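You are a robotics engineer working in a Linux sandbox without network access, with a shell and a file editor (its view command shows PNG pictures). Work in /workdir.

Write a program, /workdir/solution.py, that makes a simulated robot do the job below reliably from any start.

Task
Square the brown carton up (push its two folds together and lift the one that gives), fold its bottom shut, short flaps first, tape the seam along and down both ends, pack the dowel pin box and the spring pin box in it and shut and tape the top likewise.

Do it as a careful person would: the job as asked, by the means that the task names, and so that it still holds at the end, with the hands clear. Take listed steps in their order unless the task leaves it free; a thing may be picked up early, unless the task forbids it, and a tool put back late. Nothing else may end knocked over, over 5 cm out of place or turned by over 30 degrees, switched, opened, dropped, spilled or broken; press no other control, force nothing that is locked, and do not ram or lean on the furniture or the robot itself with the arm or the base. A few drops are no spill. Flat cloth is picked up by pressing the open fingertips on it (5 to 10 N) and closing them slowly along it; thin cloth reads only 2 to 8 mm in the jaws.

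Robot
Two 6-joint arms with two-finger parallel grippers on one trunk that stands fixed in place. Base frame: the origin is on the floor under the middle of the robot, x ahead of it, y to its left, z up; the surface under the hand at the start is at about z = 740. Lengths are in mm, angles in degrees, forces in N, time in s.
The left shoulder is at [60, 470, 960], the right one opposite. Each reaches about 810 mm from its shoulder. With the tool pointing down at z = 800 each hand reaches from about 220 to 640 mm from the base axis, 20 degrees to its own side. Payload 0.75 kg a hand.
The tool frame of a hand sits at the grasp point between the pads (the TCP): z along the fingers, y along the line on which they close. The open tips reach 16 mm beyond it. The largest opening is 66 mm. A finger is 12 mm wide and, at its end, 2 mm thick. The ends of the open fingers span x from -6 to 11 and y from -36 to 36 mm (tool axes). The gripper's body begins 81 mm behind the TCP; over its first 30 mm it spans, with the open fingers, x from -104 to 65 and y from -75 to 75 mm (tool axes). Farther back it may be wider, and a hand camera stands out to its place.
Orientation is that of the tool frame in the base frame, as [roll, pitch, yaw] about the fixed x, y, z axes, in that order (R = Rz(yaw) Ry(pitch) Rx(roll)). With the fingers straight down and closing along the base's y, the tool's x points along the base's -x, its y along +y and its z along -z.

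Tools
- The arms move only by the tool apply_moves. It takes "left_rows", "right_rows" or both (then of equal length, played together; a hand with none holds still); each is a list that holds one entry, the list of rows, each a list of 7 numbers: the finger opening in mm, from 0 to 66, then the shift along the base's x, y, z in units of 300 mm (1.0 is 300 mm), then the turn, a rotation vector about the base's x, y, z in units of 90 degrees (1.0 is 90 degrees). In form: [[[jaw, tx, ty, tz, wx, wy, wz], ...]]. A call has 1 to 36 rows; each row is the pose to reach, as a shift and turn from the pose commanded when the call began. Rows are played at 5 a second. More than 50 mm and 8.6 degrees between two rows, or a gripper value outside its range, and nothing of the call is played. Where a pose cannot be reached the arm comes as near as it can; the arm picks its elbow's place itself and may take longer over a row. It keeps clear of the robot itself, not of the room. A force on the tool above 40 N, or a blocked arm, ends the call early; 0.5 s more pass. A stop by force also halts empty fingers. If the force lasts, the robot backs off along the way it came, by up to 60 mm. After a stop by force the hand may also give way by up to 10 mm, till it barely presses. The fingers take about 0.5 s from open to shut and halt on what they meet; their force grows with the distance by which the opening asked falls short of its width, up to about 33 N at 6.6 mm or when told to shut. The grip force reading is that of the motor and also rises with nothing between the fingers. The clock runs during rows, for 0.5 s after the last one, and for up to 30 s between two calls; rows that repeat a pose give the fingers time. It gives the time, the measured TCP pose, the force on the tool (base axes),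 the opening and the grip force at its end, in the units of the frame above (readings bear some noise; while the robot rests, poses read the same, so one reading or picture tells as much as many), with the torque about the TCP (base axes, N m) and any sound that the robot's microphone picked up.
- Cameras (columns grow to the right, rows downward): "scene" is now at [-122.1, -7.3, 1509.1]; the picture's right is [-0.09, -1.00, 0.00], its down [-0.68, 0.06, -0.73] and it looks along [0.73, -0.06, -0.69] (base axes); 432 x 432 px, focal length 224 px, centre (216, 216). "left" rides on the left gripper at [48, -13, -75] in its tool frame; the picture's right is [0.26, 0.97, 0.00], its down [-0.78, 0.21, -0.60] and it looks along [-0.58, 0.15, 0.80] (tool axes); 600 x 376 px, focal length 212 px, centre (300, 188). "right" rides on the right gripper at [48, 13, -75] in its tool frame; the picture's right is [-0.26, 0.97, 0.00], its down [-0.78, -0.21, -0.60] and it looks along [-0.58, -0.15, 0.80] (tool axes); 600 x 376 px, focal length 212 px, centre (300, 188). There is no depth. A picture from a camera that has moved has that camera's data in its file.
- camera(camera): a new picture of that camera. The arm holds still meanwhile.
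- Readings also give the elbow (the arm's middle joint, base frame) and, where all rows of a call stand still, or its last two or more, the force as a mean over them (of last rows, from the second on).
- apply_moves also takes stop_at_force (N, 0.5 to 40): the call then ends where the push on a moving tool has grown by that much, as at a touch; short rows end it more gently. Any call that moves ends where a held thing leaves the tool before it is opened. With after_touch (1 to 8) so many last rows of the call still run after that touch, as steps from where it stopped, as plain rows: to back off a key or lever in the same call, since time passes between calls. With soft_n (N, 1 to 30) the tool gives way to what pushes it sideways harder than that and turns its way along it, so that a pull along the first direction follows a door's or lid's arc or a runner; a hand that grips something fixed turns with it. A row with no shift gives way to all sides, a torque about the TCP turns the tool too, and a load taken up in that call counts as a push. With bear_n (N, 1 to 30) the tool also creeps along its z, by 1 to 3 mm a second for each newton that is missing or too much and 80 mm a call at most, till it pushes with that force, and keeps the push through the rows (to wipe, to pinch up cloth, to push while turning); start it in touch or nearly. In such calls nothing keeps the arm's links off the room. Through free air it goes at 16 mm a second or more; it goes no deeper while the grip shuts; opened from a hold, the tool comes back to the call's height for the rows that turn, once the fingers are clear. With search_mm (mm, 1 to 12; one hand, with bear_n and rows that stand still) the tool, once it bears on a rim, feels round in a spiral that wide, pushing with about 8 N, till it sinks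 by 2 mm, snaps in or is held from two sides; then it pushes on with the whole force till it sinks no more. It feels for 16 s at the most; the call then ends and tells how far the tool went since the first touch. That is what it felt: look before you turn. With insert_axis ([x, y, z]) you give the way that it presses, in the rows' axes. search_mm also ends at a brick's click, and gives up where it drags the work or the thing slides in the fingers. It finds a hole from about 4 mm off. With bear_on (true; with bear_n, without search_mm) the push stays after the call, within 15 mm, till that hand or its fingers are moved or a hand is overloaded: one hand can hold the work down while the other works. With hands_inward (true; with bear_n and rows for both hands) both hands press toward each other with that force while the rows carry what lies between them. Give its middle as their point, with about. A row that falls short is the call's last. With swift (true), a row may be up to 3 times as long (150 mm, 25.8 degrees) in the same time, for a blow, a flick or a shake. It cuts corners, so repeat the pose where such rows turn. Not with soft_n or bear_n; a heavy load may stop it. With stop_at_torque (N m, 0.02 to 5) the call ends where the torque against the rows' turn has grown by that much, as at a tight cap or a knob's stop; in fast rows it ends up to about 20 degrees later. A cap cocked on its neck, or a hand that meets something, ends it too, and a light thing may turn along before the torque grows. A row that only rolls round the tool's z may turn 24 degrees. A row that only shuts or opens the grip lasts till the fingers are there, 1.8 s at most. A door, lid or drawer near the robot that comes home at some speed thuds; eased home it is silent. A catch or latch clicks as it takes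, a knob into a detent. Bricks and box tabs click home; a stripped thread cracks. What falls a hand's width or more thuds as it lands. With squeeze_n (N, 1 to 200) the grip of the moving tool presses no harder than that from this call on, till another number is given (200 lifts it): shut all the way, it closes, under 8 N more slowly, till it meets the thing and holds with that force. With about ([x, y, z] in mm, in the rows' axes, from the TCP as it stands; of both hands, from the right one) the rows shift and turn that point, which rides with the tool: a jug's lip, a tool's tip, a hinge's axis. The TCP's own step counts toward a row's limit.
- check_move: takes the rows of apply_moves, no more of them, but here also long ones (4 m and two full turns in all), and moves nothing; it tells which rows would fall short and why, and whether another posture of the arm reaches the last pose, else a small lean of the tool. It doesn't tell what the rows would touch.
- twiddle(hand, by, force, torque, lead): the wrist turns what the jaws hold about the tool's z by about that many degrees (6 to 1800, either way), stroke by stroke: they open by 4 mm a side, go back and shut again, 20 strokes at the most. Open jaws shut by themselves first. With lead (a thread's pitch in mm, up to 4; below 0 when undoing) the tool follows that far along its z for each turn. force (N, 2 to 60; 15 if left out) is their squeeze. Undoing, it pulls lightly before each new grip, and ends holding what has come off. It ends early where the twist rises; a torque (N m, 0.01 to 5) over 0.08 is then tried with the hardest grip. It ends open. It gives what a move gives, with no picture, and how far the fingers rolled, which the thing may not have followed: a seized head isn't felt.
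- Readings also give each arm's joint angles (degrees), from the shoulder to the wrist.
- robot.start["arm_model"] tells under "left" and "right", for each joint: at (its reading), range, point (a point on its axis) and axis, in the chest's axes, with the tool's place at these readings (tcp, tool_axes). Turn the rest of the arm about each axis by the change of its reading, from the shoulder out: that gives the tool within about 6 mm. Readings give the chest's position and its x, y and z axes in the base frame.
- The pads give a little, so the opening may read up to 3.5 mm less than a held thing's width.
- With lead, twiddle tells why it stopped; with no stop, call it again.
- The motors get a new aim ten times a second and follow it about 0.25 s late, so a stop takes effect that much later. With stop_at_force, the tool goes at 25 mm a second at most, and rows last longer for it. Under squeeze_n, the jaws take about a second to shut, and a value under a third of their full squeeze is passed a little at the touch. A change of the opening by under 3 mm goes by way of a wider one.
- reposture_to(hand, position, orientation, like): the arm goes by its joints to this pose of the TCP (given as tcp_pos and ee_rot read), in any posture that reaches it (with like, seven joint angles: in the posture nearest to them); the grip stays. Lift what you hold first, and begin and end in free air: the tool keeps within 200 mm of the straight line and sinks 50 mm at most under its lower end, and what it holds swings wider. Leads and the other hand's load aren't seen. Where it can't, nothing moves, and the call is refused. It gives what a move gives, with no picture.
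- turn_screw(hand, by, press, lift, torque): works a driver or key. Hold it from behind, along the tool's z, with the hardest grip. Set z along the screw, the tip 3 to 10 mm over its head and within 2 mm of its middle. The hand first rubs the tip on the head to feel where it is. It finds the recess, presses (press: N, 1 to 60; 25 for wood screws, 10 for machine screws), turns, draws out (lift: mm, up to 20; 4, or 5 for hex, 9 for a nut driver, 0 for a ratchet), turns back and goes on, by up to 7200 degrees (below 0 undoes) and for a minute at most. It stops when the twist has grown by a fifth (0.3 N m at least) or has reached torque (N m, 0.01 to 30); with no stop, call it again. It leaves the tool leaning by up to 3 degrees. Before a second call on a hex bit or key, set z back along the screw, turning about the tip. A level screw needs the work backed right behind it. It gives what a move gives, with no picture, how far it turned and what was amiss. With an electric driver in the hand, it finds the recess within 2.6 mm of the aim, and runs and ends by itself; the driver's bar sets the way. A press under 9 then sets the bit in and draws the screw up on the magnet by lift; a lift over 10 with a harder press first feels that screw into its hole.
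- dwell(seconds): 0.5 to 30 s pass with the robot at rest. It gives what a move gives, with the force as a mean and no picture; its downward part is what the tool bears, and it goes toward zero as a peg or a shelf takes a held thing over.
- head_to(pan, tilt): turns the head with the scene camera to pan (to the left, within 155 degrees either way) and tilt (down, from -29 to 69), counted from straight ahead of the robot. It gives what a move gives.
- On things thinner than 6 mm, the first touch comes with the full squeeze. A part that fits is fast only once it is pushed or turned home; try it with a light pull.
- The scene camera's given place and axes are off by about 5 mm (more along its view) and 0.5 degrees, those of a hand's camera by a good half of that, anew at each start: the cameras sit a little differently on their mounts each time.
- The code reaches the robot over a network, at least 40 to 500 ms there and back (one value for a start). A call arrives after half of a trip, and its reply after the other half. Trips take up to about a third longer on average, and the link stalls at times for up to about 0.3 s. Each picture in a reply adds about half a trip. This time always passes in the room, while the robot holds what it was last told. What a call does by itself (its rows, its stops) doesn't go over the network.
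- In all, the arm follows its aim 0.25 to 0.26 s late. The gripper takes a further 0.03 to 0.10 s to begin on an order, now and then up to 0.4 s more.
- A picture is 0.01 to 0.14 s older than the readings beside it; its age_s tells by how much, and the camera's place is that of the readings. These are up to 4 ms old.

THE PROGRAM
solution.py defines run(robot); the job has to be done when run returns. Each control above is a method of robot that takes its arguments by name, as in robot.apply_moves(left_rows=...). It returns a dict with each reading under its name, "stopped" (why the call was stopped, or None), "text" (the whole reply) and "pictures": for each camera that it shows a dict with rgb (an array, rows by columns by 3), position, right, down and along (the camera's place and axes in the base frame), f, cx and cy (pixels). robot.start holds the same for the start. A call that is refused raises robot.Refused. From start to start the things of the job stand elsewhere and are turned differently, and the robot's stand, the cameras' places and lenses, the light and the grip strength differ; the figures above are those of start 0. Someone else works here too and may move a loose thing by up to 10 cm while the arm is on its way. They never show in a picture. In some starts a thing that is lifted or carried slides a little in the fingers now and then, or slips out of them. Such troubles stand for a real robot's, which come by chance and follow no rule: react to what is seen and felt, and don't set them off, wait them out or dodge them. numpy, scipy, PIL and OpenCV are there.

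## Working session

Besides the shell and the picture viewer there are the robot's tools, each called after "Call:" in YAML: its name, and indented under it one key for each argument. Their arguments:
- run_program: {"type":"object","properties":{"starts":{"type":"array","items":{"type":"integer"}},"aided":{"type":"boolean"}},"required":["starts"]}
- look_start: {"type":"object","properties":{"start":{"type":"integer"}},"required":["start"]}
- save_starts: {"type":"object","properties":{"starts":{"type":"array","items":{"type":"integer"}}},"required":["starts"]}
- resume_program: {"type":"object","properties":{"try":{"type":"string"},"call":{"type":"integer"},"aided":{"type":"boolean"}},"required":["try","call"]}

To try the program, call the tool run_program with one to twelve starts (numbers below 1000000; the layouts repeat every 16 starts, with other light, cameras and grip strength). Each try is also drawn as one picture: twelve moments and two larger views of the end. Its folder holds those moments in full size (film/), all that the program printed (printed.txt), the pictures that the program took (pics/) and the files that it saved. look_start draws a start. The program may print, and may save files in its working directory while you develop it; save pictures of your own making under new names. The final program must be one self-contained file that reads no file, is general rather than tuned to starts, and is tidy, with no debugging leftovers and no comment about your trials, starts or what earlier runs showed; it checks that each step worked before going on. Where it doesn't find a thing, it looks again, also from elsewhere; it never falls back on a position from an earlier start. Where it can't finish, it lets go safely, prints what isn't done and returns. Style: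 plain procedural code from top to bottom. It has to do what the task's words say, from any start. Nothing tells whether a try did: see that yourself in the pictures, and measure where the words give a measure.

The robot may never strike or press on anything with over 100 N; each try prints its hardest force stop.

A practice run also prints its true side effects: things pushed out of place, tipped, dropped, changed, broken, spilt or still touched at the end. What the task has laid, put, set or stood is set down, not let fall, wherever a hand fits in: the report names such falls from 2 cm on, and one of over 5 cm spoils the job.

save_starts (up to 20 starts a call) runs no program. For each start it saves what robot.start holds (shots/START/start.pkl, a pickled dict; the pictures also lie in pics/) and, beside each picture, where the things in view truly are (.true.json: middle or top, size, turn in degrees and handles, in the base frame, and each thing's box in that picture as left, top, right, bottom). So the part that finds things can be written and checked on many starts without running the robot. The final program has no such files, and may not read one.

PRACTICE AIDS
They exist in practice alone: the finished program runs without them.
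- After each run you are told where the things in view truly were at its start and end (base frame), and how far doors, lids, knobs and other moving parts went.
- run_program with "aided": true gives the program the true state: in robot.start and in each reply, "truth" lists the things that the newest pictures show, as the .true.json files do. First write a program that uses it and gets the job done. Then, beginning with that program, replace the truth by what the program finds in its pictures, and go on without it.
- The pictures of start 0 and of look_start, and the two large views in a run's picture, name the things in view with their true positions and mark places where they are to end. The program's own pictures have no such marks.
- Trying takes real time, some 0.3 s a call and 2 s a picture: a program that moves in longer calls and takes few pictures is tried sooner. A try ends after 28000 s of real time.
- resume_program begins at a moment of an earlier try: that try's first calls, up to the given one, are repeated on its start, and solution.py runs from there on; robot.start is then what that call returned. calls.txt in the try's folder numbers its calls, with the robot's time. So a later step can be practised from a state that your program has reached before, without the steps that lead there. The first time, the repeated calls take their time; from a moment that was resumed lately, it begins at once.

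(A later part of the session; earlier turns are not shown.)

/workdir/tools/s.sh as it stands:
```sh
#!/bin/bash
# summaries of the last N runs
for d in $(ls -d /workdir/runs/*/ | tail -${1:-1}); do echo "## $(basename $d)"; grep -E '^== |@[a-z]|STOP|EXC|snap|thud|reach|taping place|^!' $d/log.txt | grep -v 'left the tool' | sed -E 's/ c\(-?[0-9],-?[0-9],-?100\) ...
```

Call:
run_program:
  starts: [1,2,3,5,9,10,12,15]
  aided: true

```text
start 1: the program ran to its end; ended at 236 s after 118 calls; force stops 1, the hardest at 40 N; side effects: pin carton left is still touched; pin carton left bottom is still touched; picture: runs/080_start1/film.png
truly, at the start (base frame, mm): brown carton middle [377.0, -40.0, 742.0], turned -90.0 degrees; dowel pin box middle [626.0, -119.0, 757.0], turned 172.0 degrees; brown carton inside top [332.0, -40.0, 813.0], turned -90.0 degrees; spring pin box middle [625.0, -216.0, 757.0], turned -158.0 degrees; red tape gun middle [415.0, 139.0, 769.0], turned 2.0 degrees; brown carton left wall middle [376.0, -10.0, 748.0], turned to 2.0 degrees (shut 90.0, open 0.0); brown carton left bottom flap middle [294.0, -10.0, 748.0], turned to 0.0 degrees (shut 90.0, open 0.0); brown carton left top flap middle [459.0, -10.0, 748.0], turned to 0.0 degrees (shut 90.0, open 0.0); brown carton back wall middle [376.0, -180.0, 751.0], turned to 178.0 degrees (shut 90.0, open 0.0); brown carton front bottom flap middle [290.0, -40.0, 742.0], turned to 0.0 degrees (shut 90.0, open 0.0); brown carton back bottom flap middle [290.0, -180.0, 751.0], turned to 0.0 degrees (shut 90.0, open 0.0); brown carton back top flap middle [463.0, -180.0, 751.0], turned to 0.0 degrees (shut 90.0, open 0.0); brown carton front top flap middle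 [463.0, -40.0, 742.0], turned to 0.0 degrees (shut 90.0, open 0.0)
truly, at the end (base frame, mm): brown carton middle [316.0, -38.0, 861.0], turned -101.0 degrees; dowel pin box middle [626.0, -119.0, 757.0], turned 172.0 degrees; brown carton inside top [386.0, -51.0, 906.0], turned -101.0 degrees; spring pin box middle [625.0, -216.0, 757.0], turned -158.0 degrees; brown carton left wall middle [405.0, 48.0, 861.0], turned to 89.0 degrees (shut 90.0, open 0.0); brown carton left top flap middle [405.0, 48.0, 779.0], turned to 0.0 degrees (shut 90.0, open 0.0); red tape gun middle [415.0, 139.0, 769.0], turned 2.0 degrees; brown carton left bottom flap middle [398.0, 15.0, 895.0], turned to 110.6 degrees (shut 90.0, open 0.0); brown carton front top flap middle [312.0, -37.0, 775.0], turned to -5.2 degrees (shut 90.0, open 0.0); brown carton back wall middle [456.0, -67.0, 861.0], turned to 91.0 degrees (shut 90.0, open 0.0); brown carton front bottom flap middle [317.0, -38.0, 948.0], turned to 2.2 degrees (shut 90.0, open 0.0); brown carton back top flap middle [453.0, -66.0, 775.0], turned to 5.8 degrees (shut 90.0, open 0.0); brown carton back bottom flap middle [429.0, -62.0, 935.0], turned to 50.1 degrees (shut 90.0, open 0.0); brown carton right bottom flap middle [374.0, -119.0, 900.0], turned to 103.5 degrees (shut 90.0, open 0.0); brown carton right wall middle [367.0, -153.0, 861.0], turned to 89.0 degrees (shut 90.0, open 0.0); brown carton right top flap middle [367.0, -152.0, 779.0], turned to -0.0 degrees (shut 90.0, open 0.0)
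truly, parts that move: brown carton left wall turns from 90 (shut) to 0 (open) degrees: 2 at the start, 2 to 135 on the way, 89 at the end; brown carton left bottom flap turns from 90 (shut) to 0 (open) degrees: 0 at the start, 0 to 172 on the way, 110.6 at the end; brown carton left top flap turns from 90 (shut) to 0 (open) degrees: 0 at the start, 0 to 0 on the way, 0 at the end; brown carton back wall turns from 90 (shut) to 0 (open) degrees: 178 at the start, 45 to 178 on the way, 91 at the end; brown carton front bottom flap turns from 90 (shut) to 0 (open) degrees: 0 at the start, 0 to 11.3 on the way, 2.2 at the end; brown carton back bottom flap turns from 90 (shut) to 0 (open) degrees: 0 at the start, -7.9 to 90.7 on the way, 50.1 at the end; brown carton back top flap turns from 90 (shut) to 0 (open) degrees: 0 at the start, 0 to 5.8 on the way, 5.8 at the end; brown carton front top flap turns from 90 (shut) to 0 (open) degrees: 0 at the start, -5.2 to 3.7 on the way, -5.2 at the end

start 2: the program ran to its end; ended at 957 s after 471 calls; force stops 0; side effects: none; picture: runs/080_start2/film.png
truly, at the start (base frame, mm): dowel pin box middle [593.0, 161.0, 757.0], turned 121.0 degrees; brown carton inside top [306.0, 63.0, 813.0], turned -98.0 degrees; spring pin box middle [483.0, -173.0, 757.0], turned 66.0 degrees; brown carton back bottom flap middle [245.0, -70.0, 751.0], turned to 0.0 degrees (shut 90.0, open 0.0); brown carton back wall middle [331.0, -82.0, 751.0], turned to 178.0 degrees (shut 90.0, open 0.0); brown carton back top flap middle [416.0, -94.0, 751.0], turned to 0.0 degrees (shut 90.0, open 0.0); brown carton front bottom flap middle [265.0, 69.0, 742.0], turned to 0.0 degrees (shut 90.0, open 0.0);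 brown carton left bottom flap middle [273.0, 98.0, 748.0], turned to 0.0 degrees (shut 90.0, open 0.0); brown carton left wall middle [354.0, 87.0, 748.0], turned to 2.0 degrees (shut 90.0, open 0.0); brown carton front top flap middle [436.0, 45.0, 742.0], turned to 0.0 degrees (shut 90.0, open 0.0); brown carton left top flap middle [436.0, 75.0, 748.0], turned to 0.0 degrees (shut 90.0, open 0.0)
truly, at the end (base frame, mm): brown carton left top flap middle [358.0, 62.0, 841.0], turned to 89.7 degrees (shut 90.0, open 0.0); brown carton back top flap middle [282.0, 41.0, 845.0], turned to 88.9 degrees (shut 90.0, open 0.0); brown carton front top flap middle [337.0, -6.0, 846.0], turned to 89.3 degrees (shut 90.0, open 0.0); brown carton left wall middle [384.0, 88.0, 794.0], turned to 87.2 degrees (shut 90.0, open 0.0); brown carton right top flap middle [261.0, -28.0, 837.0], turned to 95.8 degrees (shut 90.0, open 0.0); brown carton back wall middle [258.0, 65.0, 792.0], turned to 92.8 degrees (shut 90.0, open 0.0); red tape gun middle [415.0, 341.0, 769.0], turned 0.0 degrees
truly, parts that move: brown carton back bottom flap turns from 90 (shut) to 0 (open) degrees: 0 at the start, -8.8 to 90.9 on the way, 88.3 at the end; brown carton back wall turns from 90 (shut) to 0 (open) degrees: 178 at the start, 45 to 178 on the way, 92.8 at the end; brown carton back top flap turns from 90 (shut) to 0 (open) degrees: 0 at the start, -104.1 to 90.5 on the way, 88.9 at the end; brown carton front bottom flap turns from 90 (shut) to 0 (open) degrees: 0 at the start, -1.5 to 90.9 on the way, 88.3 at the end; brown carton left bottom flap turns from 90 (shut) to 0 (open) degrees: 0 at the start, 0 to 165.9 on the way, 89.6 at the end; brown carton left wall turns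 from 90 (shut) to 0 (open) degrees: 2 at the start, 2 to 135 on the way, 87.2 at the end; brown carton front top flap turns from 90 (shut) to 0 (open) degrees: 0 at the start, -40.5 to 90.4 on the way, 89.3 at the end; brown carton left top flap turns from 90 (shut) to 0 (open) degrees: 0 at the start, -34.7 to 144.3 on the way, 89.7 at the end

start 3: the program ran to its end; ended at 83 s after 48 calls; force stops 0; side effects: none; picture: runs/080_start3/film.png
truly, at the start (base frame, mm): dowel pin box middle [632.0, 224.0, 757.0], turned 175.0 degrees; brown carton inside top [359.0, 222.0, 813.0], turned -61.0 degrees; spring pin box middle [548.0, -23.0, 757.0], turned 112.0 degrees; bronze bush middle [502.0, -732.0, 757.0], turned 90.0 degrees; feed unit base middle [562.0, -590.0, 803.0], turned -90.0 degrees; red tape gun middle [410.0, 440.0, 769.0], turned 2.0 degrees; short sleeve middle [562.0, -732.0, 763.0], turned 90.0 degrees; brown carton left top flap middle [456.0, 310.0, 748.0], turned to 0.0 degrees (shut 90.0, open 0.0); brown carton left wall middle [384.0, 270.0, 748.0], turned to 2.0 degrees (shut 90.0, open 0.0); feed roller middle [502.0, -788.0, 759.0], turned 90.0 degrees; short sleeve middle [562.0, -448.0, 763.0], turned 90.0 degrees; brown carton front top flap middle [474.0, 285.0, 742.0], turned to 0.0 degrees (shut 90.0, open 0.0); feed roller middle [502.0, -392.0, 759.0], turned 90.0 degrees; brown carton left bottom flap middle [312.0, 230.0, 748.0], turned to 0.0 degrees (shut 90.0, open 0.0); toothed pulley middle [622.0, -732.0, 755.0], turned 90.0 degrees; bronze bush middle [502.0, -844.0, 757.0], turned 90.0 degrees
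truly, at the end (base frame, mm): dowel pin box middle [632.0, 224.0, 757.0], turned 175.0 degrees; brown carton inside top [257.0, -89.0, 813.0], turned -60.0 degrees; spring pin box middle [598.0, -155.0, 757.0], turned 135.0 degrees; bronze bush middle [502.0, -336.0, 757.0], turned 90.0 degrees; feed roller middle [502.0, -392.0, 759.0], turned 90.0 degrees; brown carton left wall middle [281.0, -41.0, 748.0], turned to 2.0 degrees (shut 90.0, open 0.0); brown carton right wall middle [381.0, -214.0, 744.0], turned to 2.0 degrees (shut 90.0, open 0.0); brown carton back wall middle [366.0, -188.0, 751.0], turned to 178.0 degrees (shut 90.0, open 0.0); brown carton left top flap middle [352.0, 1.0, 748.0], turned to 0.0 degrees (shut 90.0, open 0.0); brown carton left bottom flap middle [210.0, -82.0, 748.0], turned to 0.0 degrees (shut 90.0, open 0.0); brown carton right bottom flap middle [309.0, -255.0, 744.0], turned to 0.0 degrees (shut 90.0, open 0.0); feed roller middle [562.0, -392.0, 759.0], turned 90.0 degrees; brown carton back top flap middle [441.0, -145.0, 751.0], turned to 0.0 degrees (shut 90.0, open 0.0); brown carton back bottom flap middle [291.0, -231.0, 751.0], turned to 0.0 degrees (shut 90.0, open 0.0); brown carton front top flap middle [371.0, -24.0, 742.0], turned to 0.1 degrees (shut 90.0, open 0.0); brown carton front bottom flap middle [221.0, -110.0, 742.0], turned to 0.1 degrees (shut 90.0, open 0.0)
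truly, parts that move: brown carton left top flap turns from 90 (shut) to 0 (open) degrees: 0 at the start, 0 to 0 on the way, 0 at the end; brown carton left wall turns from 90 (shut) to 0 (open) degrees: 2 at the start, 2 to 2 on the way, 2 at the end; brown carton front top flap turns from 90 (shut) to 0 (open) degrees: 0 at the start, 0 to 0.1 on the way, 0.1 at the end; brown carton left bottom flap turns from 90 (shut) to 0 (open) degrees: 0 at the start, 0 to 0 on the way, 0 at the end; brown carton front bottom flap turns from 90 (shut) to 0 (open) degrees: 0 at the start, 0 to 0.1 on the way, 0.1 at the end; brown carton back top flap turns from 90 (shut) to 0 (open) degrees: 0 at the start, 0 to 0 on the way, 0 at the end; brown carton back wall turns from 90 (shut) to 0 (open) degrees: 178 at the start, 178 to 178 on the way, 178 at the end; brown carton back bottom flap turns from 90 (shut) to 0 (open) degrees: 0 at the start, 0 to 0 on the way, 0 at the end

start 5: the program ran to its end; ended at 378 s after 191 calls; force stops 0; side effects: none; picture: runs/080_start5/film.png
truly, at the start (base frame, mm): dowel pin box middle [586.0, 10.0, 757.0], turned -95.0 degrees; brown carton inside top [332.0, 60.0, 813.0], turned -90.0 degrees; spring pin box middle [627.0, -136.0, 757.0], turned 40.0 degrees; bronze bush middle [502.0, -648.0, 757.0], turned 90.0 degrees; feed roller middle [502.0, -592.0, 759.0], turned 90.0 degrees; short sleeve middle [562.0, -648.0, 763.0], turned 90.0 degrees; feed unit base middle [562.0, -790.0, 803.0], turned -90.0 degrees; brown carton left bottom flap middle [294.0, 90.0, 748.0], turned to 0.0 degrees (shut 90.0, open 0.0); red tape gun middle [415.0, 239.0, 769.0], turned 2.0 degrees; feed roller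 middle [562.0, -592.0, 759.0], turned 90.0 degrees; brown carton left wall middle [376.0, 90.0, 748.0], turned to 2.0 degrees (shut 90.0, open 0.0); brown carton front bottom flap middle [290.0, 60.0, 742.0], turned to 0.0 degrees (shut 90.0, open 0.0); brown carton left top flap middle [459.0, 90.0, 748.0], turned to 0.0 degrees (shut 90.0, open 0.0); kitting board middle [592.0, -592.0, 756.0], turned -90.0 degrees; toothed pulley middle [622.0, -648.0, 755.0], turned 90.0 degrees; brown carton front top flap middle [463.0, 60.0, 742.0], turned to 0.0 degrees (shut 90.0, open 0.0)
truly, at the end (base frame, mm): brown carton middle [403.0, 8.0, 861.0], turned 166.0 degrees; dowel pin box middle [586.0, 10.0, 757.0], turned -95.0 degrees; brown carton inside top [386.0, -62.0, 906.0], turned 166.0 degrees; spring pin box middle [627.0, -136.0, 757.0], turned 40.0 degrees; brown carton back bottom flap middle [370.0, -102.0, 933.0], turned to 53.6 degrees (shut 90.0, open 0.0); brown carton right bottom flap middle [318.0, -47.0, 901.0], turned to 101.0 degrees (shut 90.0, open 0.0); brown carton left bottom flap middle [448.0, -76.0, 901.0], turned to 100.7 degrees (shut 90.0, open 0.0); brown carton back wall middle [363.0, -130.0, 861.0], turned to 92.7 degrees (shut 90.0, open 0.0); brown carton front bottom flap middle [410.0, 33.0, 936.0], turned to -47.4 degrees (shut 90.0, open 0.0); red tape gun middle [422.0, 241.0, 769.0], turned -3.0 degrees; brown carton right wall middle [284.0, -37.0, 861.0], turned to 87.3 degrees (shut 90.0, open 0.0); brown carton left wall middle [482.0, -86.0, 861.0], turned to 87.3 degrees (shut 90.0, open 0.0); brown carton back top flap middle [364.0, -127.0, 775.0], turned to 5.7 degrees (shut 90.0, open 0.0); brown carton right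 top flap middle [284.0, -37.0, 779.0], turned to 0.1 degrees (shut 90.0, open 0.0); brown carton left top flap middle [481.0, -86.0, 779.0], turned to 1.3 degrees (shut 90.0, open 0.0); brown carton front top flap middle [402.0, 2.0, 775.0], turned to 8.5 degrees (shut 90.0, open 0.0)
truly, parts that move: brown carton left bottom flap turns from 90 (shut) to 0 (open) degrees: 0 at the start, 0 to 169 on the way, 100.7 at the end; brown carton left wall turns from 90 (shut) to 0 (open) degrees: 2 at the start, 2 to 135 on the way, 87.3 at the end; brown carton front bottom flap turns from 90 (shut) to 0 (open) degrees: 0 at the start, -87.6 to 90.6 on the way, -47.4 at the end; brown carton left top flap turns from 90 (shut) to 0 (open) degrees: 0 at the start, 0 to 2 on the way, 1.3 at the end; brown carton front top flap turns from 90 (shut) to 0 (open) degrees: 0 at the start, -1.6 to 19 on the way, 8.5 at the end; brown carton back top flap turns from 90 (shut) to 0 (open) degrees: 0 at the start, 0 to 5.7 on the way, 5.7 at the end; brown carton back wall turns from 90 (shut) to 0 (open) degrees: 178 at the start, 45 to 178 on the way, 92.7 at the end; brown carton back bottom flap turns from 90 (shut) to 0 (open) degrees: 0 at the start, -9.1 to 90.7 on the way, 53.6 at the end

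start 9: the program ran to its end; ended at 940 s after 482 calls; force stops 0; side effects: none; picture: runs/080_start9/film.png
truly, at the start (base frame, mm): dowel pin box middle [655.0, 101.0, 757.0], turned -58.0 degrees; brown carton inside top [383.0, 110.0, 813.0], turned -103.0 degrees; spring pin box middle [597.0, -150.0, 757.0], turned -152.0 degrees; brown carton back wall middle [396.0, -37.0, 751.0], turned to 178.0 degrees (shut 90.0, open 0.0); brown carton back bottom flap middle [312.0, -18.0, 751.0], turned to 0.0 degrees (shut 90.0, open 0.0); brown carton left bottom flap middle [353.0, 147.0, 748.0], turned to 0.0 degrees (shut 90.0, open 0.0); brown carton back top flap middle [480.0, -56.0, 751.0], turned to 0.0 degrees (shut 90.0, open 0.0); brown carton front bottom flap middle [342.0, 119.0, 742.0], turned to 0.0 degrees (shut 90.0, open 0.0); brown carton left wall middle [433.0, 129.0, 748.0], turned to 2.0 degrees (shut 90.0, open 0.0); red tape gun middle [465.0, 339.0, 769.0], turned 2.0 degrees; brown carton left top flap middle [514.0, 111.0, 748.0], turned to 0.0 degrees (shut 90.0, open 0.0)
truly, at the end (base frame, mm): dowel pin box middle [434.0, -124.0, 763.0], turned 73.0 degrees; red tape gun middle [474.0, 334.0, 769.0], turned -7.0 degrees; brown carton back top flap middle [453.0, -23.0, 863.0], turned to -57.5 degrees (shut 90.0, open 0.0)
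truly, parts that move: brown carton back wall turns from 90 (shut) to 0 (open) degrees: 178 at the start, 45 to 178 on the way, 92.7 at the end; brown carton back bottom flap turns from 90 (shut) to 0 (open) degrees: 0 at the start, -5.8 to 91 on the way, 90.2 at the end; brown carton left bottom flap turns from 90 (shut) to 0 (open) degrees: 0 at the start, 0 to 172 on the way, 89.6 at the end; brown carton back top flap turns from 90 (shut) to 0 (open) degrees: 0 at the start, -114.3 to 10.3 on the way, -57.5 at the end; brown carton front bottom flap turns from 90 (shut) to 0 (open) degrees: 0 at the start, -1.5 to 91 on the way, 89.8 at the end; brown carton left wall turns from 90 (shut) to 0 (open) degrees: 2 at the start, 2 to 135 on the way, 87.3 at the end; brown carton left top flap turns from 90 (shut) to 0 (open) degrees: 0 at the start, -37.7 to 172 on the way, 103.5 at the end; brown carton right bottom flap turns from 90 (shut) to 0 (open) degrees: -0 at the start, -0 to 172 on the way, 89.7 at the end

start 10: the program ran to its end; ended at 219 s after 115 calls; force stops 0; side effects: none; picture: runs/080_start10/film.png
truly, at the start (base frame, mm): brown carton middle [385.0, 67.0, 742.0], turned -79.0 degrees; dowel pin box middle [638.0, 197.0, 757.0], turned 149.0 degrees; brown carton inside top [341.0, 59.0, 813.0], turned -79.0 degrees; spring pin box middle [631.0, 62.0, 757.0], turned -71.0 degrees; brown carton back bottom flap middle [327.0, -87.0, 751.0], turned to 0.0 degrees (shut 90.0, open 0.0); brown carton back wall middle [411.0, -70.0, 751.0], turned to 178.0 degrees (shut 90.0, open 0.0); brown carton back top flap middle [496.0, -54.0, 751.0], turned to 0.0 degrees (shut 90.0, open 0.0); brown carton front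 bottom flap middle [300.0, 51.0, 742.0], turned to 0.0 degrees (shut 90.0, open 0.0); brown carton left bottom flap middle [298.0, 81.0, 748.0], turned to 0.0 degrees (shut 90.0, open 0.0); red tape gun middle [430.0, 336.0, 769.0], turned 0.0 degrees; brown carton left wall middle [379.0, 97.0, 748.0], turned to 2.0 degrees (shut 90.0, open 0.0); brown carton front top flap middle [470.0, 83.0, 742.0], turned to 0.0 degrees (shut 90.0, open 0.0); brown carton left top flap middle [460.0, 112.0, 748.0], turned to 0.0 degrees (shut 90.0, open 0.0); bronze bush middle [502.0, -436.0, 757.0], turned 90.0 degrees
truly, at the end (base frame, mm): brown carton middle [328.0, 73.0, 861.0], turned -180.0 degrees; dowel pin box middle [638.0, 197.0, 757.0], turned 149.0 degrees; brown carton inside top [328.0, 2.0, 906.0], turned -180.0 degrees; spring pin box middle [631.0, 62.0, 757.0], turned -71.0 degrees; brown carton left bottom flap middle [421.0, 2.0, 943.0], turned to 9.6 degrees (shut 90.0, open 0.0); brown carton right bottom flap middle [259.0, 0.0, 904.0], turned to 96.5 degrees (shut 90.0, open 0.0); brown carton left wall middle [427.0, 2.0, 861.0], turned to 87.3 degrees (shut 90.0, open 0.0); brown carton front bottom flap middle [328.0, 73.0, 948.0], turned to 1.2 degrees (shut 90.0, open 0.0); brown carton right wall middle [223.0, 1.0, 861.0], turned to 87.3 degrees (shut 90.0, open 0.0); brown carton back bottom flap middle [322.0, -70.0, 948.0], turned to 1.0 degrees (shut 90.0, open 0.0); brown carton back wall middle [322.0, -70.0, 861.0], turned to 92.7 degrees (shut 90.0, open 0.0); brown carton left top flap middle [427.0, 2.0, 779.0], turned to -0.0 degrees (shut 90.0, open 0.0); brown carton right top flap middle [223.0, 2.0, 779.0], turned to 0.0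 degrees (shut 90.0, open 0.0); brown carton front top flap middle [328.0, 73.0, 775.0], turned to 1.3 degrees (shut 90.0, open 0.0); brown carton back top flap middle [322.0, -69.0, 775.0], turned to 1.3 degrees (shut 90.0, open 0.0); red tape gun middle [430.0, 336.0, 769.0], turned 0.0 degrees
truly, parts that move: brown carton back bottom flap turns from 90 (shut) to 0 (open) degrees: 0 at the start, -6.1 to 3.1 on the way, 1 at the end; brown carton back wall turns from 90 (shut) to 0 (open) degrees: 178 at the start, 45 to 178 on the way, 92.7 at the end; brown carton back top flap turns from 90 (shut) to 0 (open) degrees: 0 at the start, -0.2 to 3.2 on the way, 1.3 at the end; brown carton front bottom flap turns from 90 (shut) to 0 (open) degrees: 0 at the start, 0 to 2.4 on the way, 1.2 at the end; brown carton left bottom flap turns from 90 (shut) to 0 (open) degrees: 0 at the start, 0 to 23.4 on the way, 9.6 at the end; brown carton left wall turns from 90 (shut) to 0 (open) degrees: 2 at the start, 2 to 135 on the way, 87.3 at the end; brown carton front top flap turns from 90 (shut) to 0 (open) degrees: 0 at the start, -1.4 to 8.5 on the way, 1.3 at the end; brown carton left top flap turns from 90 (shut) to 0 (open) degrees: 0 at the start, 0 to 0 on the way, -0 at the end

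start 12: the program ran to its end; ended at 395 s after 199 calls; force stops 0; side effects: none; picture: runs/080_start12/film.png
truly, at the start (base frame, mm): brown carton middle [359.0, 224.0, 742.0], turned -72.0 degrees; dowel pin box middle [608.0, 69.0, 757.0], turned 130.0 degrees; brown carton inside top [316.0, 210.0, 813.0], turned -72.0 degrees; spring pin box middle [575.0, 235.0, 757.0], turned 94.0 degrees; feed unit base middle [562.0, -590.0, 803.0], turned -90.0 degrees; bronze bush middle [502.0, -732.0, 757.0], turned 90.0 degrees; bronze bush middle [502.0, -448.0, 757.0], turned 90.0 degrees; red tape gun middle [415.0, 439.0, 769.0], turned 2.0 degrees; short sleeve middle [562.0, -732.0, 763.0], turned 90.0 degrees; feed roller middle [502.0, -392.0, 759.0], turned 90.0 degrees; feed roller middle [562.0, -788.0, 759.0], turned 90.0 degrees; feed roller middle [562.0, -392.0, 759.0], turned 90.0 degrees; toothed pulley middle [622.0, -732.0, 755.0], turned 90.0 degrees; bronze bush middle [502.0, -844.0, 757.0], turned 90.0 degrees; bronze bush middle [502.0, -336.0, 757.0], turned 90.0 degrees; roller shaft middle [682.0, -732.0, 815.0], turned 90.0 degrees
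truly, at the end (base frame, mm): brown carton middle [411.0, -48.0, 861.0], turned 170.0 degrees; dowel pin box middle [608.0, 69.0, 757.0], turned 130.0 degrees; brown carton inside top [398.0, -119.0, 906.0], turned 170.0 degrees; spring pin box middle [575.0, 235.0, 757.0], turned 94.0 degrees; brown carton back bottom flap middle [384.0, -160.0, 933.0], turned to 53.2 degrees (shut 90.0, open 0.0); brown carton front bottom flap middle [406.0, -75.0, 935.0], turned to 50.7 degrees (shut 90.0, open 0.0); brown carton right bottom flap middle [329.0, -108.0, 903.0], turned to 97.4 degrees (shut 90.0, open 0.0); brown carton left bottom flap middle [461.0, -128.0, 907.0], turned to 91.0 degrees (shut 90.0, open 0.0); brown carton back wall middle [379.0, -188.0, 861.0], turned to 92.8 degrees (shut 90.0, open 0.0); brown carton right wall middle [295.0, -100.0, 861.0], turned to 87.2 degrees (shut 90.0, open 0.0); red tape gun middle [419.0, 460.0, 769.0], turned 12.0 degrees; brown carton back top flap middle [380.0, -182.0, 775.0], turned to 8.9 degrees (shut 90.0, open 0.0); brown carton right top flap middle [294.0, -99.0, 779.0], turned to -1.2 degrees (shut 90.0, open 0.0); brown carton left top flap middle [495.0, -135.0, 779.0], turned to 1.2 degrees (shut 90.0, open 0.0); brown carton front top flap middle [411.0, -48.0, 775.0], turned to 1.0 degrees (shut 90.0, open 0.0)
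truly, parts that move: brown carton left top flap turns from 90 (shut) to 0 (open) degrees: 0 at the start, 0 to 3.1 on the way, 1.2 at the end; brown carton left wall turns from 90 (shut) to 0 (open) degrees: 2 at the start, 2 to 135 on the way, 87.2 at the end; brown carton front top flap turns from 90 (shut) to 0 (open) degrees: 0 at the start, -2.7 to 12.4 on the way, 1 at the end; brown carton left bottom flap turns from 90 (shut) to 0 (open) degrees: 0 at the start, 0 to 158.3 on the way, 91 at the end; brown carton front bottom flap turns from 90 (shut) to 0 (open) degrees: 0 at the start, 0 to 90.4 on the way, 50.7 at the end; brown carton back wall turns from 90 (shut) to 0 (open) degrees: 178 at the start, 45 to 178 on the way, 92.8 at the end; brown carton back bottom flap turns from 90 (shut) to 0 (open) degrees: 0 at the start, -7.9 to 90.6 on the way, 53.2 at the end; brown carton back top flap turns from 90 (shut) to 0 (open) degrees: 0 at the start, -1.1 to 8.9 on the way, 8.9 at the end

start 15: the program ran to its end; ended at 85 s after 48 calls; force stops 0; side effects: none; picture: runs/080_start15/film.png
truly, at the start (base frame, mm): dowel pin box middle [588.0, 194.0, 757.0], turned -9.0 degrees; brown carton inside top [343.0, 121.0, 813.0], turned -56.0 degrees; spring pin box middle [557.0, -144.0, 757.0], turned 173.0 degrees; brown carton back bottom flap middle [386.0, -18.0, 751.0], turned to 0.0 degrees (shut 90.0, open 0.0); red tape gun middle [452.0, 336.0, 769.0], turned -1.0 degrees; brown carton left top flap middle [432.0, 217.0, 748.0], turned to 0.0 degrees (shut 90.0, open 0.0); brown carton back wall middle [458.0, 30.0, 751.0], turned to 178.0 degrees (shut 90.0, open 0.0); brown carton front top flap middle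 [452.0, 194.0, 742.0], turned to 0.0 degrees (shut 90.0, open 0.0); brown carton left wall middle [363.0, 171.0, 748.0], turned to 2.0 degrees (shut 90.0, open 0.0); brown carton front bottom flap middle [308.0, 98.0, 742.0], turned to 0.0 degrees (shut 90.0, open 0.0); brown carton left bottom flap middle [295.0, 125.0, 748.0], turned to 0.0 degrees (shut 90.0, open 0.0); brown carton back top flap middle [530.0, 78.0, 751.0], turned to 0.0 degrees (shut 90.0, open 0.0)
truly, at the end (base frame, mm): dowel pin box middle [588.0, 194.0, 757.0], turned -9.0 degrees; brown carton inside top [287.0, -81.0, 813.0], turned -53.0 degrees; spring pin box middle [573.0, -190.0, 757.0], turned -143.0 degrees; brown carton left wall middle [304.0, -30.0, 748.0], turned to 2.0 degrees (shut 90.0, open 0.0); brown carton right wall middle [425.0, -190.0, 744.0], turned to 2.0 degrees (shut 90.0, open 0.0); brown carton back wall middle [407.0, -166.0, 751.0], turned to 178.0 degrees (shut 90.0, open 0.0); brown carton left top flap middle [370.0, 20.0, 748.0], turned to 0.0 degrees (shut 90.0, open 0.0); brown carton left bottom flap middle [239.0, -80.0, 748.0], turned to 0.0 degrees (shut 90.0, open 0.0); brown carton right bottom flap middle [360.0, -239.0, 744.0], turned to -0.0 degrees (shut 90.0, open 0.0); brown carton back bottom flap middle [338.0, -218.0, 751.0], turned to 0.0 degrees (shut 90.0, open 0.0); brown carton back top flap middle [476.0, -113.0, 751.0], turned to 0.0 degrees (shut 90.0, open 0.0); brown carton front top flap middle [391.0, -2.0, 742.0], turned to 0.1 degrees (shut 90.0, open 0.0); brown carton front bottom flap middle [254.0, -106.0, 742.0], turned to 0.1 degrees (shut 90.0, open 0.0); feed roller middle [502.0, -492.0, 759.0], turned 90.0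 degrees; long pillar middle [682.0, -436.0, 792.0], turned 90.0 degrees; feed roller middle [562.0, -492.0, 759.0], turned 90.0 degrees
truly, parts that move: brown carton back bottom flap turns from 90 (shut) to 0 (open) degrees: 0 at the start, 0 to 0 on the way, 0 at the end; brown carton left top flap turns from 90 (shut) to 0 (open) degrees: 0 at the start, 0 to 0 on the way, 0 at the end; brown carton back wall turns from 90 (shut) to 0 (open) degrees: 178 at the start, 178 to 178 on the way, 178 at the end; brown carton front top flap turns from 90 (shut) to 0 (open) degrees: 0 at the start, 0 to 0.1 on the way, 0.1 at the end; brown carton left wall turns from 90 (shut) to 0 (open) degrees: 2 at the start, 2 to 2 on the way, 2 at the end; brown carton front bottom flap turns from 90 (shut) to 0 (open) degrees: 0 at the start, 0 to 0.1 on the way, 0.1 at the end; brown carton left bottom flap turns from 90 (shut) to 0 (open) degrees: 0 at the start, 0 to 0 on the way, 0 at the end; brown carton back top flap turns from 90 (shut) to 0 (open) degrees: 0 at the start, 0 to 0 on the way, 0 at the end
```

```bash
cd /workdir; tools/s.sh 8
```

```text
## 080_start1
|0@0 C(377,-110,747) a(0,100,0) c(100,0,0) th2 C(345,-230,746) a(4,100,0) c(100,-4,0) th2 |1@18 C(343,-166,814) a(6,100,0) c(100,-6,0) |2@56 C(329,-28,861) a(1,100,0) |3@76 C(328,-27,861) a(2,100,0) lb=114 rb=114 |4@97 C(381,-33,861) a(24,97,0) bb=50 bt=2 fb=2 |5@113 [118] STOP stopped in row 1 (left hand): the force on the tool passed its limit at 40 N (the readings EXC settle:play({h: [arms[h]["q"]] for h in off}) | play:ok=_play(*a,**k); mark(); return ok | play:raise Trouble(reply["stopped"] or "a pose was out of reach") <run_path>.Trouble: stopped in row 1 (l 
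## 080_start10
|0@0 C(398,-2,747) a(-19,98,0) c(98,19,0) th2 C(347,-119,747) a(1,100,0) c(100,-1,0) th2 |1@18 C(341,-58,814) a(-4,100,0) c(100,4,0) |2@55 C(338,-38,861) a(-7,100,0) th86 |3@75 C(340,-75,861) a(-12,99,0) lb=10 |4@96 C(325,2,861) a(100,0,0) lb=10 |5@111 EXC slew:carry(start, end, 6, Y, 62, start[1].T @ (25 * Z), squeeze) | carry:move(**both(start, -25)) | move:raise Trouble(f"the {h} hand cannot reach {then[h][0].round( <run_path>.Trouble: the left h 
## 080_start12
|0@0 C(381,158,747) a(-31,95,0) c(95,31,0) th2 C(353,-62,747) a(-7,100,0) c(100,7,0) th2 C(345,-118,746) a(-1,100,0) c(100,1,0) th2 |1@31 C(348,-46,814) a(-3,100,0) c(100,3,0) |2@68 C(335,-56,861) a(3,100,0) |3@88 C(337,-57,861) a(0,100,0) |4@109 C(337,-56,861) a(0,100,0) bb=51 fb=51 |5@124 C(317,4,861) a(70,72,0) bb=51 fb=51 |6@146 C(395,-118,861) a(98,-17,0) bb=53 fb=51 |7@198 EXC carry:come_over(both(start, -25), flip) | come_over:ends = {h: posture(h, hover(h, pose, flip, height), flip) fo | posture:raise Trouble(f"the {hand} hand cannot reach {pose[0].round( <run_path>.T 
## 080_start15
|0@0 C(419,88,747) a(-56,83,0) c(83,56,0) th2 C(373,-54,747) a(-47,88,0) c(88,47,0) th2 C(364,-111,747) a(-61,79,0) c(79,61,0) th2 C(365,-110,747) a(-61,80,0) c(80,61,0) th2 |1@44 EXC main:if stage(1,'square'): square_up(true_flat()); look('tube') | square_up:move(**{h: [raised(p, 30), raised(p, 5)] for h, p in wide.it | move:raise Trouble(f"the {h} hand cannot reach {then[h][0 
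## 080_start2
|0@0 C(341,-13,746) a(14,99,0) c(99,-14,0) th2 C(312,-115,747) a(-3,100,0) c(100,3,0) th2 |1@18 C(306,24,813) a(-2,100,0) c(100,2,0) |2@56 C(338,-36,861) a(-3,100,0) th84 |3@76 C(340,-38,861) a(-3,100,0) |4@98 C(338,-38,861) a(-4,100,0) bb=51 fb=51 |5@114 C(311,4,861) a(68,73,0) bb=50 fb=51 |6@136 ~snap C(308,6,861) a(66,75,0) |7@189 C(336,-46,861) a(-6,100,0) |8@211 C(355,-45,813) a(-9,100,0) c(-100,-9,0) |9@237 C(329,-24,796) a(1,100,0) |10@257 C(339,-24,796) a(1,100,0) bt=-59 ft=-21 lt=-16 rt=-16 |11@280 ! spring (483,-173) r (483,-173) 8 C(335,-24,795) a(1,100,0) bt=-59 ft=-21 lt=-16 rt=-16 ! in ['(187,-257)757.0', '(-17,-3)766.0'] |12@303 ! dowel (593,161) l (545,170) 42 ! dowel (545,172) l (545,172) 64 C(339,-40,795) a(0,100,0) bt=-59 ft=-21 lt=-16 rt=-16 ! in ['(36,11)766.0', '(-18,-4)766.0'] |13@342 C(342,-41,795) a(1,100,0) bt=-59 ft=-20 |14@365 C(342,-41,795) a(1,100,0) bt=45 ft=50 |15@382 C(310,15,795) a(71,70,0) bt=45 ft=50 |16@404 ~snap C(311,16,794) a(72,70,0) |17@459 
## 080_start3
|0@0 C(433,182,747) a(-49,87,0) c(87,49,0) th2 C(376,-48,747) a(-65,76,0) c(76,65,0) th2 C(329,-126,747) a(-57,82,0) c(82,57,0) th2 C(331,-127,747) a(-50,87,0) c(87,50,0) th2 |1@44 EXC main:if stage(1,'square'): square_up(true_flat()); look('tube') | square_up:move(**{h: [raised(p, 30), raised(p, 5)] for h, p in wide.it | move:raise Trouble(f"the {h} hand cannot reach {then[h][0 
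## 080_start5
|0@0 C(376,-10,747) a(0,100,0) c(100,0,0) th2 C(350,-129,747) a(4,100,0) c(100,-4,0) th2 |1@18 C(350,-62,814) a(4,100,0) c(100,-4,0) |2@54 C(334,-49,861) a(6,100,0) |3@74 C(334,-45,861) a(5,100,0) |4@97 C(332,-44,861) a(6,100,0) bb=51 fb=51 |5@112 C(312,8,861) a(72,69,0) bb=51 fb=51 |6@134 C(383,-61,861) a(97,-24,0) bb=54 fb=-47 ft=8 |7@190 EXC carry:come_over(both(start, -25), flip) | come_over:ends = {h: posture(h, hover(h, pose, flip, height), flip) fo | posture:raise Trouble(f"the {hand} hand cannot reach {pose[0].round( <run_path>.T 
## 080_start9
|0@0 C(411,31,747) a(22,98,0) c(98,-22,0) th2 C(348,-112,747) a(5,100,0) c(100,-5,0) th2 |1@18 C(347,-52,813) a(3,100,0) c(100,-3,0) |2@54 C(339,-58,861) a(-3,100,0) th86 |3@74 C(337,-56,861) a(-1,100,0) lb=114 rb=114 |4@96 C(333,-53,861) a(3,100,0) bb=51 fb=51 |5@111 C(316,0,861) a(71,70,0) bb=51 fb=51 |6@134 ~snap C(305,1,861) a(61,79,0) bt=2 |7@189 C(338,-46,861) a(0,100,0) |8@210 C(366,-45,813) a(-4,100,0) c(-100,-4,0) |9@238 C(331,-40,792) a(3,100,0) |10@259 C(343,-31,792) a(-3,100,0) bt=-65 ft=-20 lt=-18 rt=-24 |11@285 ! spring (597,-150) r (545,-170) 38 ! spring (542,-173) r (542,-173) 57 C(343,-31,792) a(-3,100,0) bt=-65 ft=-20 lt=-18 rt=-24 ! in ['(122,-316)757.0', '(-28,-1)764.0'] |12@323 ! dowel (655,101) l (545,170) 27 ! dowel (534,174) l (534,174) 52 C(344,-38,792) a(-3,100,0) bt=-65 ft=-20 lt=-18 rt=-24 ! in ['(32,-3)764.0', '(-28,-1)764.0'] |13@361 C(342,-38,792) a(-2,100,0) bt=-65 ft=-20 |14@383 C(289,-42,792) a(17,99,0) bt=-65 ft=-11 |15@399 C(311,19,792) a(74,67,0) bt=-65 ft=-11 |16@418 ~snap C(419,-119,793) a(93,-36,0) bt=-58 ft=-16 |17@476 the left hand cannot reach [ 535. -189. 1010.] 
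```

```bash
cd /workdir
for s in 1 10; do echo "#### $s"; sed -n '/== 3/,/== 5/p' runs/080_start$s/log.txt | cut -c1-190; done; echo '### 9'; sed -n '/== 14/,/== 15/p' runs/080_start9/log.txt | cut -c1-190
```

```text
#### 1
== 3 short @76
[82] short: L (337,75,900) d(-1,-5,6) F(-6,6,3) R (336,-130,900) d(0,5,6) F(-6,-5,2)
      C(329,-29,861) a(1,100,0) c(0,0,-100) th89 ft=2 lb=127 rb=120
[90] pinch: L (335,71,896) d(-3,-4,0) F(5,-12,-4) o10.4 R (333,-128,897) d(-3,3,1) F(4,10,-4) o10.4
      C(327,-29,864) a(1,100,1) c(0,1,-100) th87 lb=172 rb=172
     @short C(328,-27,861) a(2,100,0) c(0,0,-100) th87 lb=114 rb=114
== 4 long @97
[105] 32: L (271,-17,956) d(-2,0,-3) F(-11,12,1) R (381,-40,955) d(-1,-3,-5) F(14,7,-1)
      C(354,-26,861) a(14,99,0) c(0,0,-100) th87 bb=56 bt=2 fb=11 lb=108 rb=107
[106] 65: L (286,-12,926) d(1,6,-15) F(-2,-3,6) R (364,-37,934) d(-6,-1,-6) F(13,10,3)
      C(374,-29,861) a(18,98,0) c(0,0,-100) th87 bb=72 bt=3 fb=2 lb=107 rb=107
[107] 95: L (288,-8,902) d(-3,9,-19) F(0,-3,6) R (363,-38,912) d(-2,-2,-10) F(3,4,7)
      C(381,-31,861) a(23,97,0) c(0,0,-100) th88 bb=90 bt=3 fb=6 ft=-2 lb=105 rb=104
[108] long: L (287,-8,901) d(-3,9,-20) F(-1,2,4) R (363,-39,910) d(-2,-2,-11) F(3,2,8)
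      C(381,-31,861) a(22,97,0) c(0,0,-100) th88 bb=91 bt=3 fb=6 ft=-2 lb=104 rb=104
     @long C(381,-33,861) a(24,97,0) c(0,0,-100) th87 bb=50 bt=2 fb=2 lb=104 rb=104
== 5 slew @113
#### 10
== 3 short @75
[81] short: L (342,70,900) d(4,-1,7) F(-4,9,4) o64.7 R (354,-145,897) d(1,0,3) F(-6,-10,1)
      C(339,-74,861) a(-8,100,0) c(0,0,-100) th88 lb=10 rb=110
   [84] STOP stopped in row 3 (right hand): the held thing left the tool; the commanded pose is now the
   [85] STOP stopped in row 2 (right hand): the held thing left the tool; the commanded pose is now the
   [86] STOP stopped in row 2 (right hand): the held thing left the tool; the commanded pose is now the
[89] pinch: L (342,65,902) d(4,1,6) F(4,0,3) o7.8 R (358,-144,902) d(5,-4,5) F(4,-1,0) o10.8
      C(338,-49,862) a(-9,100,-1) c(0,-1,-100) th89 lb=19 rb=164
     @short C(340,-75,861) a(-12,99,0) c(0,0,-100) th87 lb=10 rb=106
== 4 long @96
[103] 32: L (240,-85,951) d(-44,-13,-9) F(-24,-4,5) R (413,-89,957) d(18,-12,-2) F(34,8,2)
      C(332,-79,863) a(-5,100,0) c(3,0,-100) th87 bb=3 fb=2 lb=10 rb=106
[104] 65: L (232,-88,926) d(-65,-17,-14) F(-29,-4,11) R (406,-95,936) d(23,-16,-5) F(30,4,0)
      C(324,-83,864) a(-1,100,0) c(4,0,-100) th87 bb=3 fb=2 ft=3 lb=10 rb=106
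[105] 95: L (232,-92,926) d(-69,-22,5) F(-28,-2,20) R (406,-94,920) d(28,-15,-2) F(34,2,16)
      C(321,-83,861) a(-1,100,0) c(0,0,-100) th87 bb=3 fb=2 ft=8 lb=10 rb=105
[106] long: L (232,-93,926) d(-69,-22,4) F(-28,-2,22) R (405,-94,920) d(28,-15,-2) F(30,2,16)
      C(321,-83,861) a(-1,100,0) c(0,0,-100) th87 bb=3 fb=2 ft=8 lb=10 rb=102
     @long C(325,2,861) a(100,0,0) c(0,0,-100) th87 lb=10 rb=96
== 5 slew @111
### 9
== 14 long @383
[391] 32: L (293,-26,888) d(6,5,-5) F(-5,8,2) R (391,-48,884) d(-7,-2,-9) F(17,10,-3)
      C(299,-39,792) a(8,100,0) c(0,0,100) th87 bt=-64 fb=90 ft=-6 lb=90 lt=104 rb=90 rt=104
[392] 65: L (303,-23,861) d(2,7,-14) F(-4,4,4) R (379,-51,860) d(-6,-5,-14) F(11,6,-1)
      C(289,-42,793) a(16,99,0) c(-1,0,100) th87 bt=-64 fb=90 ft=-5 lb=90 lt=104 rb=90 rt=104
[393] 95: L (301,-20,834) d(-4,10,-21) F(-1,4,5) R (379,-51,840) d(-1,-5,-15) F(5,1,5)
      C(289,-42,792) a(17,99,0) c(0,0,100) th87 bt=-64 fb=90 ft=-6 lb=90 lt=104 rb=90 rt=104
[394] long: L (300,-20,833) d(-5,10,-22) F(-1,4,3) R (379,-51,840) d(-1,-5,-15) F(4,1,6)
      C(289,-42,792) a(17,99,0) c(0,0,100) th87 bt=-65 fb=90 ft=-6 lb=90 lt=104 rb=90 rt=104
     @long C(289,-42,792) a(17,99,0) c(0,0,100) th87 bt=-65 fb=90 ft=-11 lt=104 rb=90 rt=104
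== 15 slew @399
```

```bash
cd /workdir; for s in 5 12; do echo "#### $s"; sed -n '/== 6/,/== 7/p' runs/080_start$s/log.txt | cut -c1-190; done
```

```text
#### 5
== 6 tape @134
[142] gun: L (371,219,760) d(-1,0,-1) F(3,-2,12) o26.2
   lifted 22.2 18.3 (142,29,134)(2,-1,4)
   lifted 22.1 32.1 (147,28,131)(-1,0,0)
[147] (-120, 105, 60, 60)b(-1,1,-3) felt(-119,59,108) true(-107,62,94) al63 gz(-1,-2)
   hold (136,37,138)(-2,-2,2)
[155] bar: R (329,29,942) d(3,6,25) F(4,2,23)
      C(329,-7,862) a(73,68,0) c(-4,4,-100) th87 fb=75 rb=101
[156] (-134, -48, 94, -7)b(0,-1,2) felt(-134,-6,-50) true(-130,21,-45) al96 gz(-4,0)
[157] (-86, -48, 94, -7)b(22,-5,4) felt(-108,-2,-52) true(-114,24,-50) al90 gz(-1,0)
[158] (-86, -5, 94, -7)b(19,-5,4) felt(-105,-2,-9) true(-115,22,-9) al89 gz(-1,0)
[159] (-92, 24, 85, -3)b(3,0,4) felt(-95,-3,20) true(-105,22,21) al83 gz(2,0)
[160] (-80, -8, 78)b(14,0,-13) felt(-94,0,5) true(-105,28,7) al74 gz(-1,0)
[161] (-72, -8, 78)b(21,-1,-13) felt(-93,1,5) true(-105,28,7) al72 gz(0,0)
[162] (-72, -8, 78)b(20,0,-18) felt(-92,0,4) true(-105,28,7) al72 gz(-1,0)
[163] (-35, -8, 78)b(42,-3,-16) felt(-77,3,1) true(-105,31,7) al66 gz(-2,1)
[165] hold: R (298,-79,928) d(7,5,15) F(5,0,19)
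      C(378,-61,866) a(99,-12,5) c(5,-2,-100) th87 fb=40 ft=10 rb=108
[167] (100, -12, 50)b(17,2,-15) felt(83,-2,-3) true(42,123,25) al36 gz(-3,14)
[168] (130, -10, 42)b(10,2,-12) felt(120,-2,-4) true(83,111,23) al30 gz(-1,8)
[169] (124, -12, 3)b(0,-1,-9) felt(124,1,-3) true(107,114,29) al-6 gz(4,5)
[170] (104, -12, 3)b(1,0,-6) felt(103,0,-6) true(86,111,25) al-6 gz(3,5)
[171] (104, -12, 3)b(1,0,-6) felt(93,0,-6) true(76,113,25) al-6 gz(4,5)
[172] (104, -12, 3)b(-1,1,-6) felt(85,-1,-6) true(67,112,24) al-6 gz(3,5)
[173] (104, -44, 3)b(-2,4,-21) felt(76,-4,-23) true(60,111,12) al-9 gz(4,6)
[175] (114, -46, 78)b(28,12,-35) felt(56,-12,-11) true(4,108,1) al60 gz(-12,9)
[176] (100, 110, 60, 200)b(0,1,2) felt(70,199,108) true(45,317,116) al55 gz(-2,8)
     @taped C(383,-61,861) a(97,-24,0) c(0,0,-100) th87 bb=54 fb=-47 ft=8 lb=101 rb=101
       ape gun:(422,241,769) yaw-3 tilt0
== 7 slew @190
#### 12
== 6 tape @146
[153] gun: L (372,419,762) d(0,1,0) F(0,0,6) o22.1
   lifted 21.9 16.2 (139,36,133)(-3,-2,1)
   lifted 21.8 27.6 (151,26,130)(-2,0,-1)
[158] (-120, 105, 60, 60)b(-2,1,-1) felt(-118,59,106) true(-117,67,102) al59 gz(-2,-1)
   hold (138,22,131)(0,-1,-2)
[164] bar: R (331,24,943) d(0,3,26) F(1,-2,22)
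      C(335,-12,863) a(70,71,0) c(-4,4,-100) th87 fb=74 lb=91 rb=98
[165] (-134, -48, 94, -7)b(0,1,-1) felt(-134,-8,-47) true(-121,20,-52) al96 gz(3,1)
[166] (-86, -48, 94, -7)b(19,-5,2) felt(-105,-2,-50) true(-116,27,-59) al87 gz(2,1)
[167] (-86, -5, 94, -7)b(18,-4,1) felt(-104,-3,-6) true(-114,27,-14) al87 gz(-1,1)
[168] (-92, 24, 85, -3)b(6,-1,2) felt(-98,-2,22) true(-105,28,16) al82 gz(2,1)
[169] (-80, -8, 78)b(15,1,-17) felt(-95,-1,9) true(-104,32,7) al72 gz(0,1)
[170] (-72, -8, 78)b(20,0,-16) felt(-92,0,8) true(-104,32,7) al71 gz(-1,1)
[171] (-72, -8, 78)b(20,2,-19) felt(-92,-2,7) true(-104,33,7) al70 gz(-1,2)
[172] (-35, -8, 78)b(38,-4,-14) felt(-73,4,3) true(-107,37,7) al65 gz(-4,4)
[174] hold: R (308,-86,942) d(8,2,30) F(8,-3,37)
      C(389,-106,861) a(97,-24,0) c(0,0,-100) th87 fb=78 ft=4 lb=91 rb=97
[176] (100, -12, 50)b(-1,2,-2) felt(101,-2,-14) true(130,144,-5) al50 gz(4,3)
[177] (130, -10, 42)b(0,1,-1) felt(130,-1,-13) true(158,141,-1) al41 gz(5,1)
[178] (124, -12, 3)b(0,-1,0) felt(124,1,-12) true(162,145,0) al4 gz(6,-5)
[179] (104, -12, 3)b(1,-1,2) felt(103,1,-14) true(142,143,-1) al4 gz(5,-4)
[180] (104, -12, 3)b(1,-1,2) felt(93,1,-14) true(132,145,-1) al4 gz(6,-4)
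[181] (104, -12, 3)b(0,-1,2) felt(84,1,-14) true(122,144,-1) al4 gz(5,-4)
[182] (104, -44, 3)b(0,0,0) felt(74,0,-44) true(113,141,-33) al4 gz(5,-4)
[184] (114, -46, 78)b(0,2,0) felt(84,-2,-46) true(120,151,-46) al79 gz(1,7)
[185] (100, 110, 60, 200)b(-1,1,0) felt(71,199,110) true(100,348,114) al61 gz(5,4)
     @taped C(395,-118,861) a(98,-17,0) c(0,1,-100) th87 bb=53 fb=51 lb=91 rb=97
       ape gun:(419,460,769) yaw12 tilt0
== 7 slew @198
```

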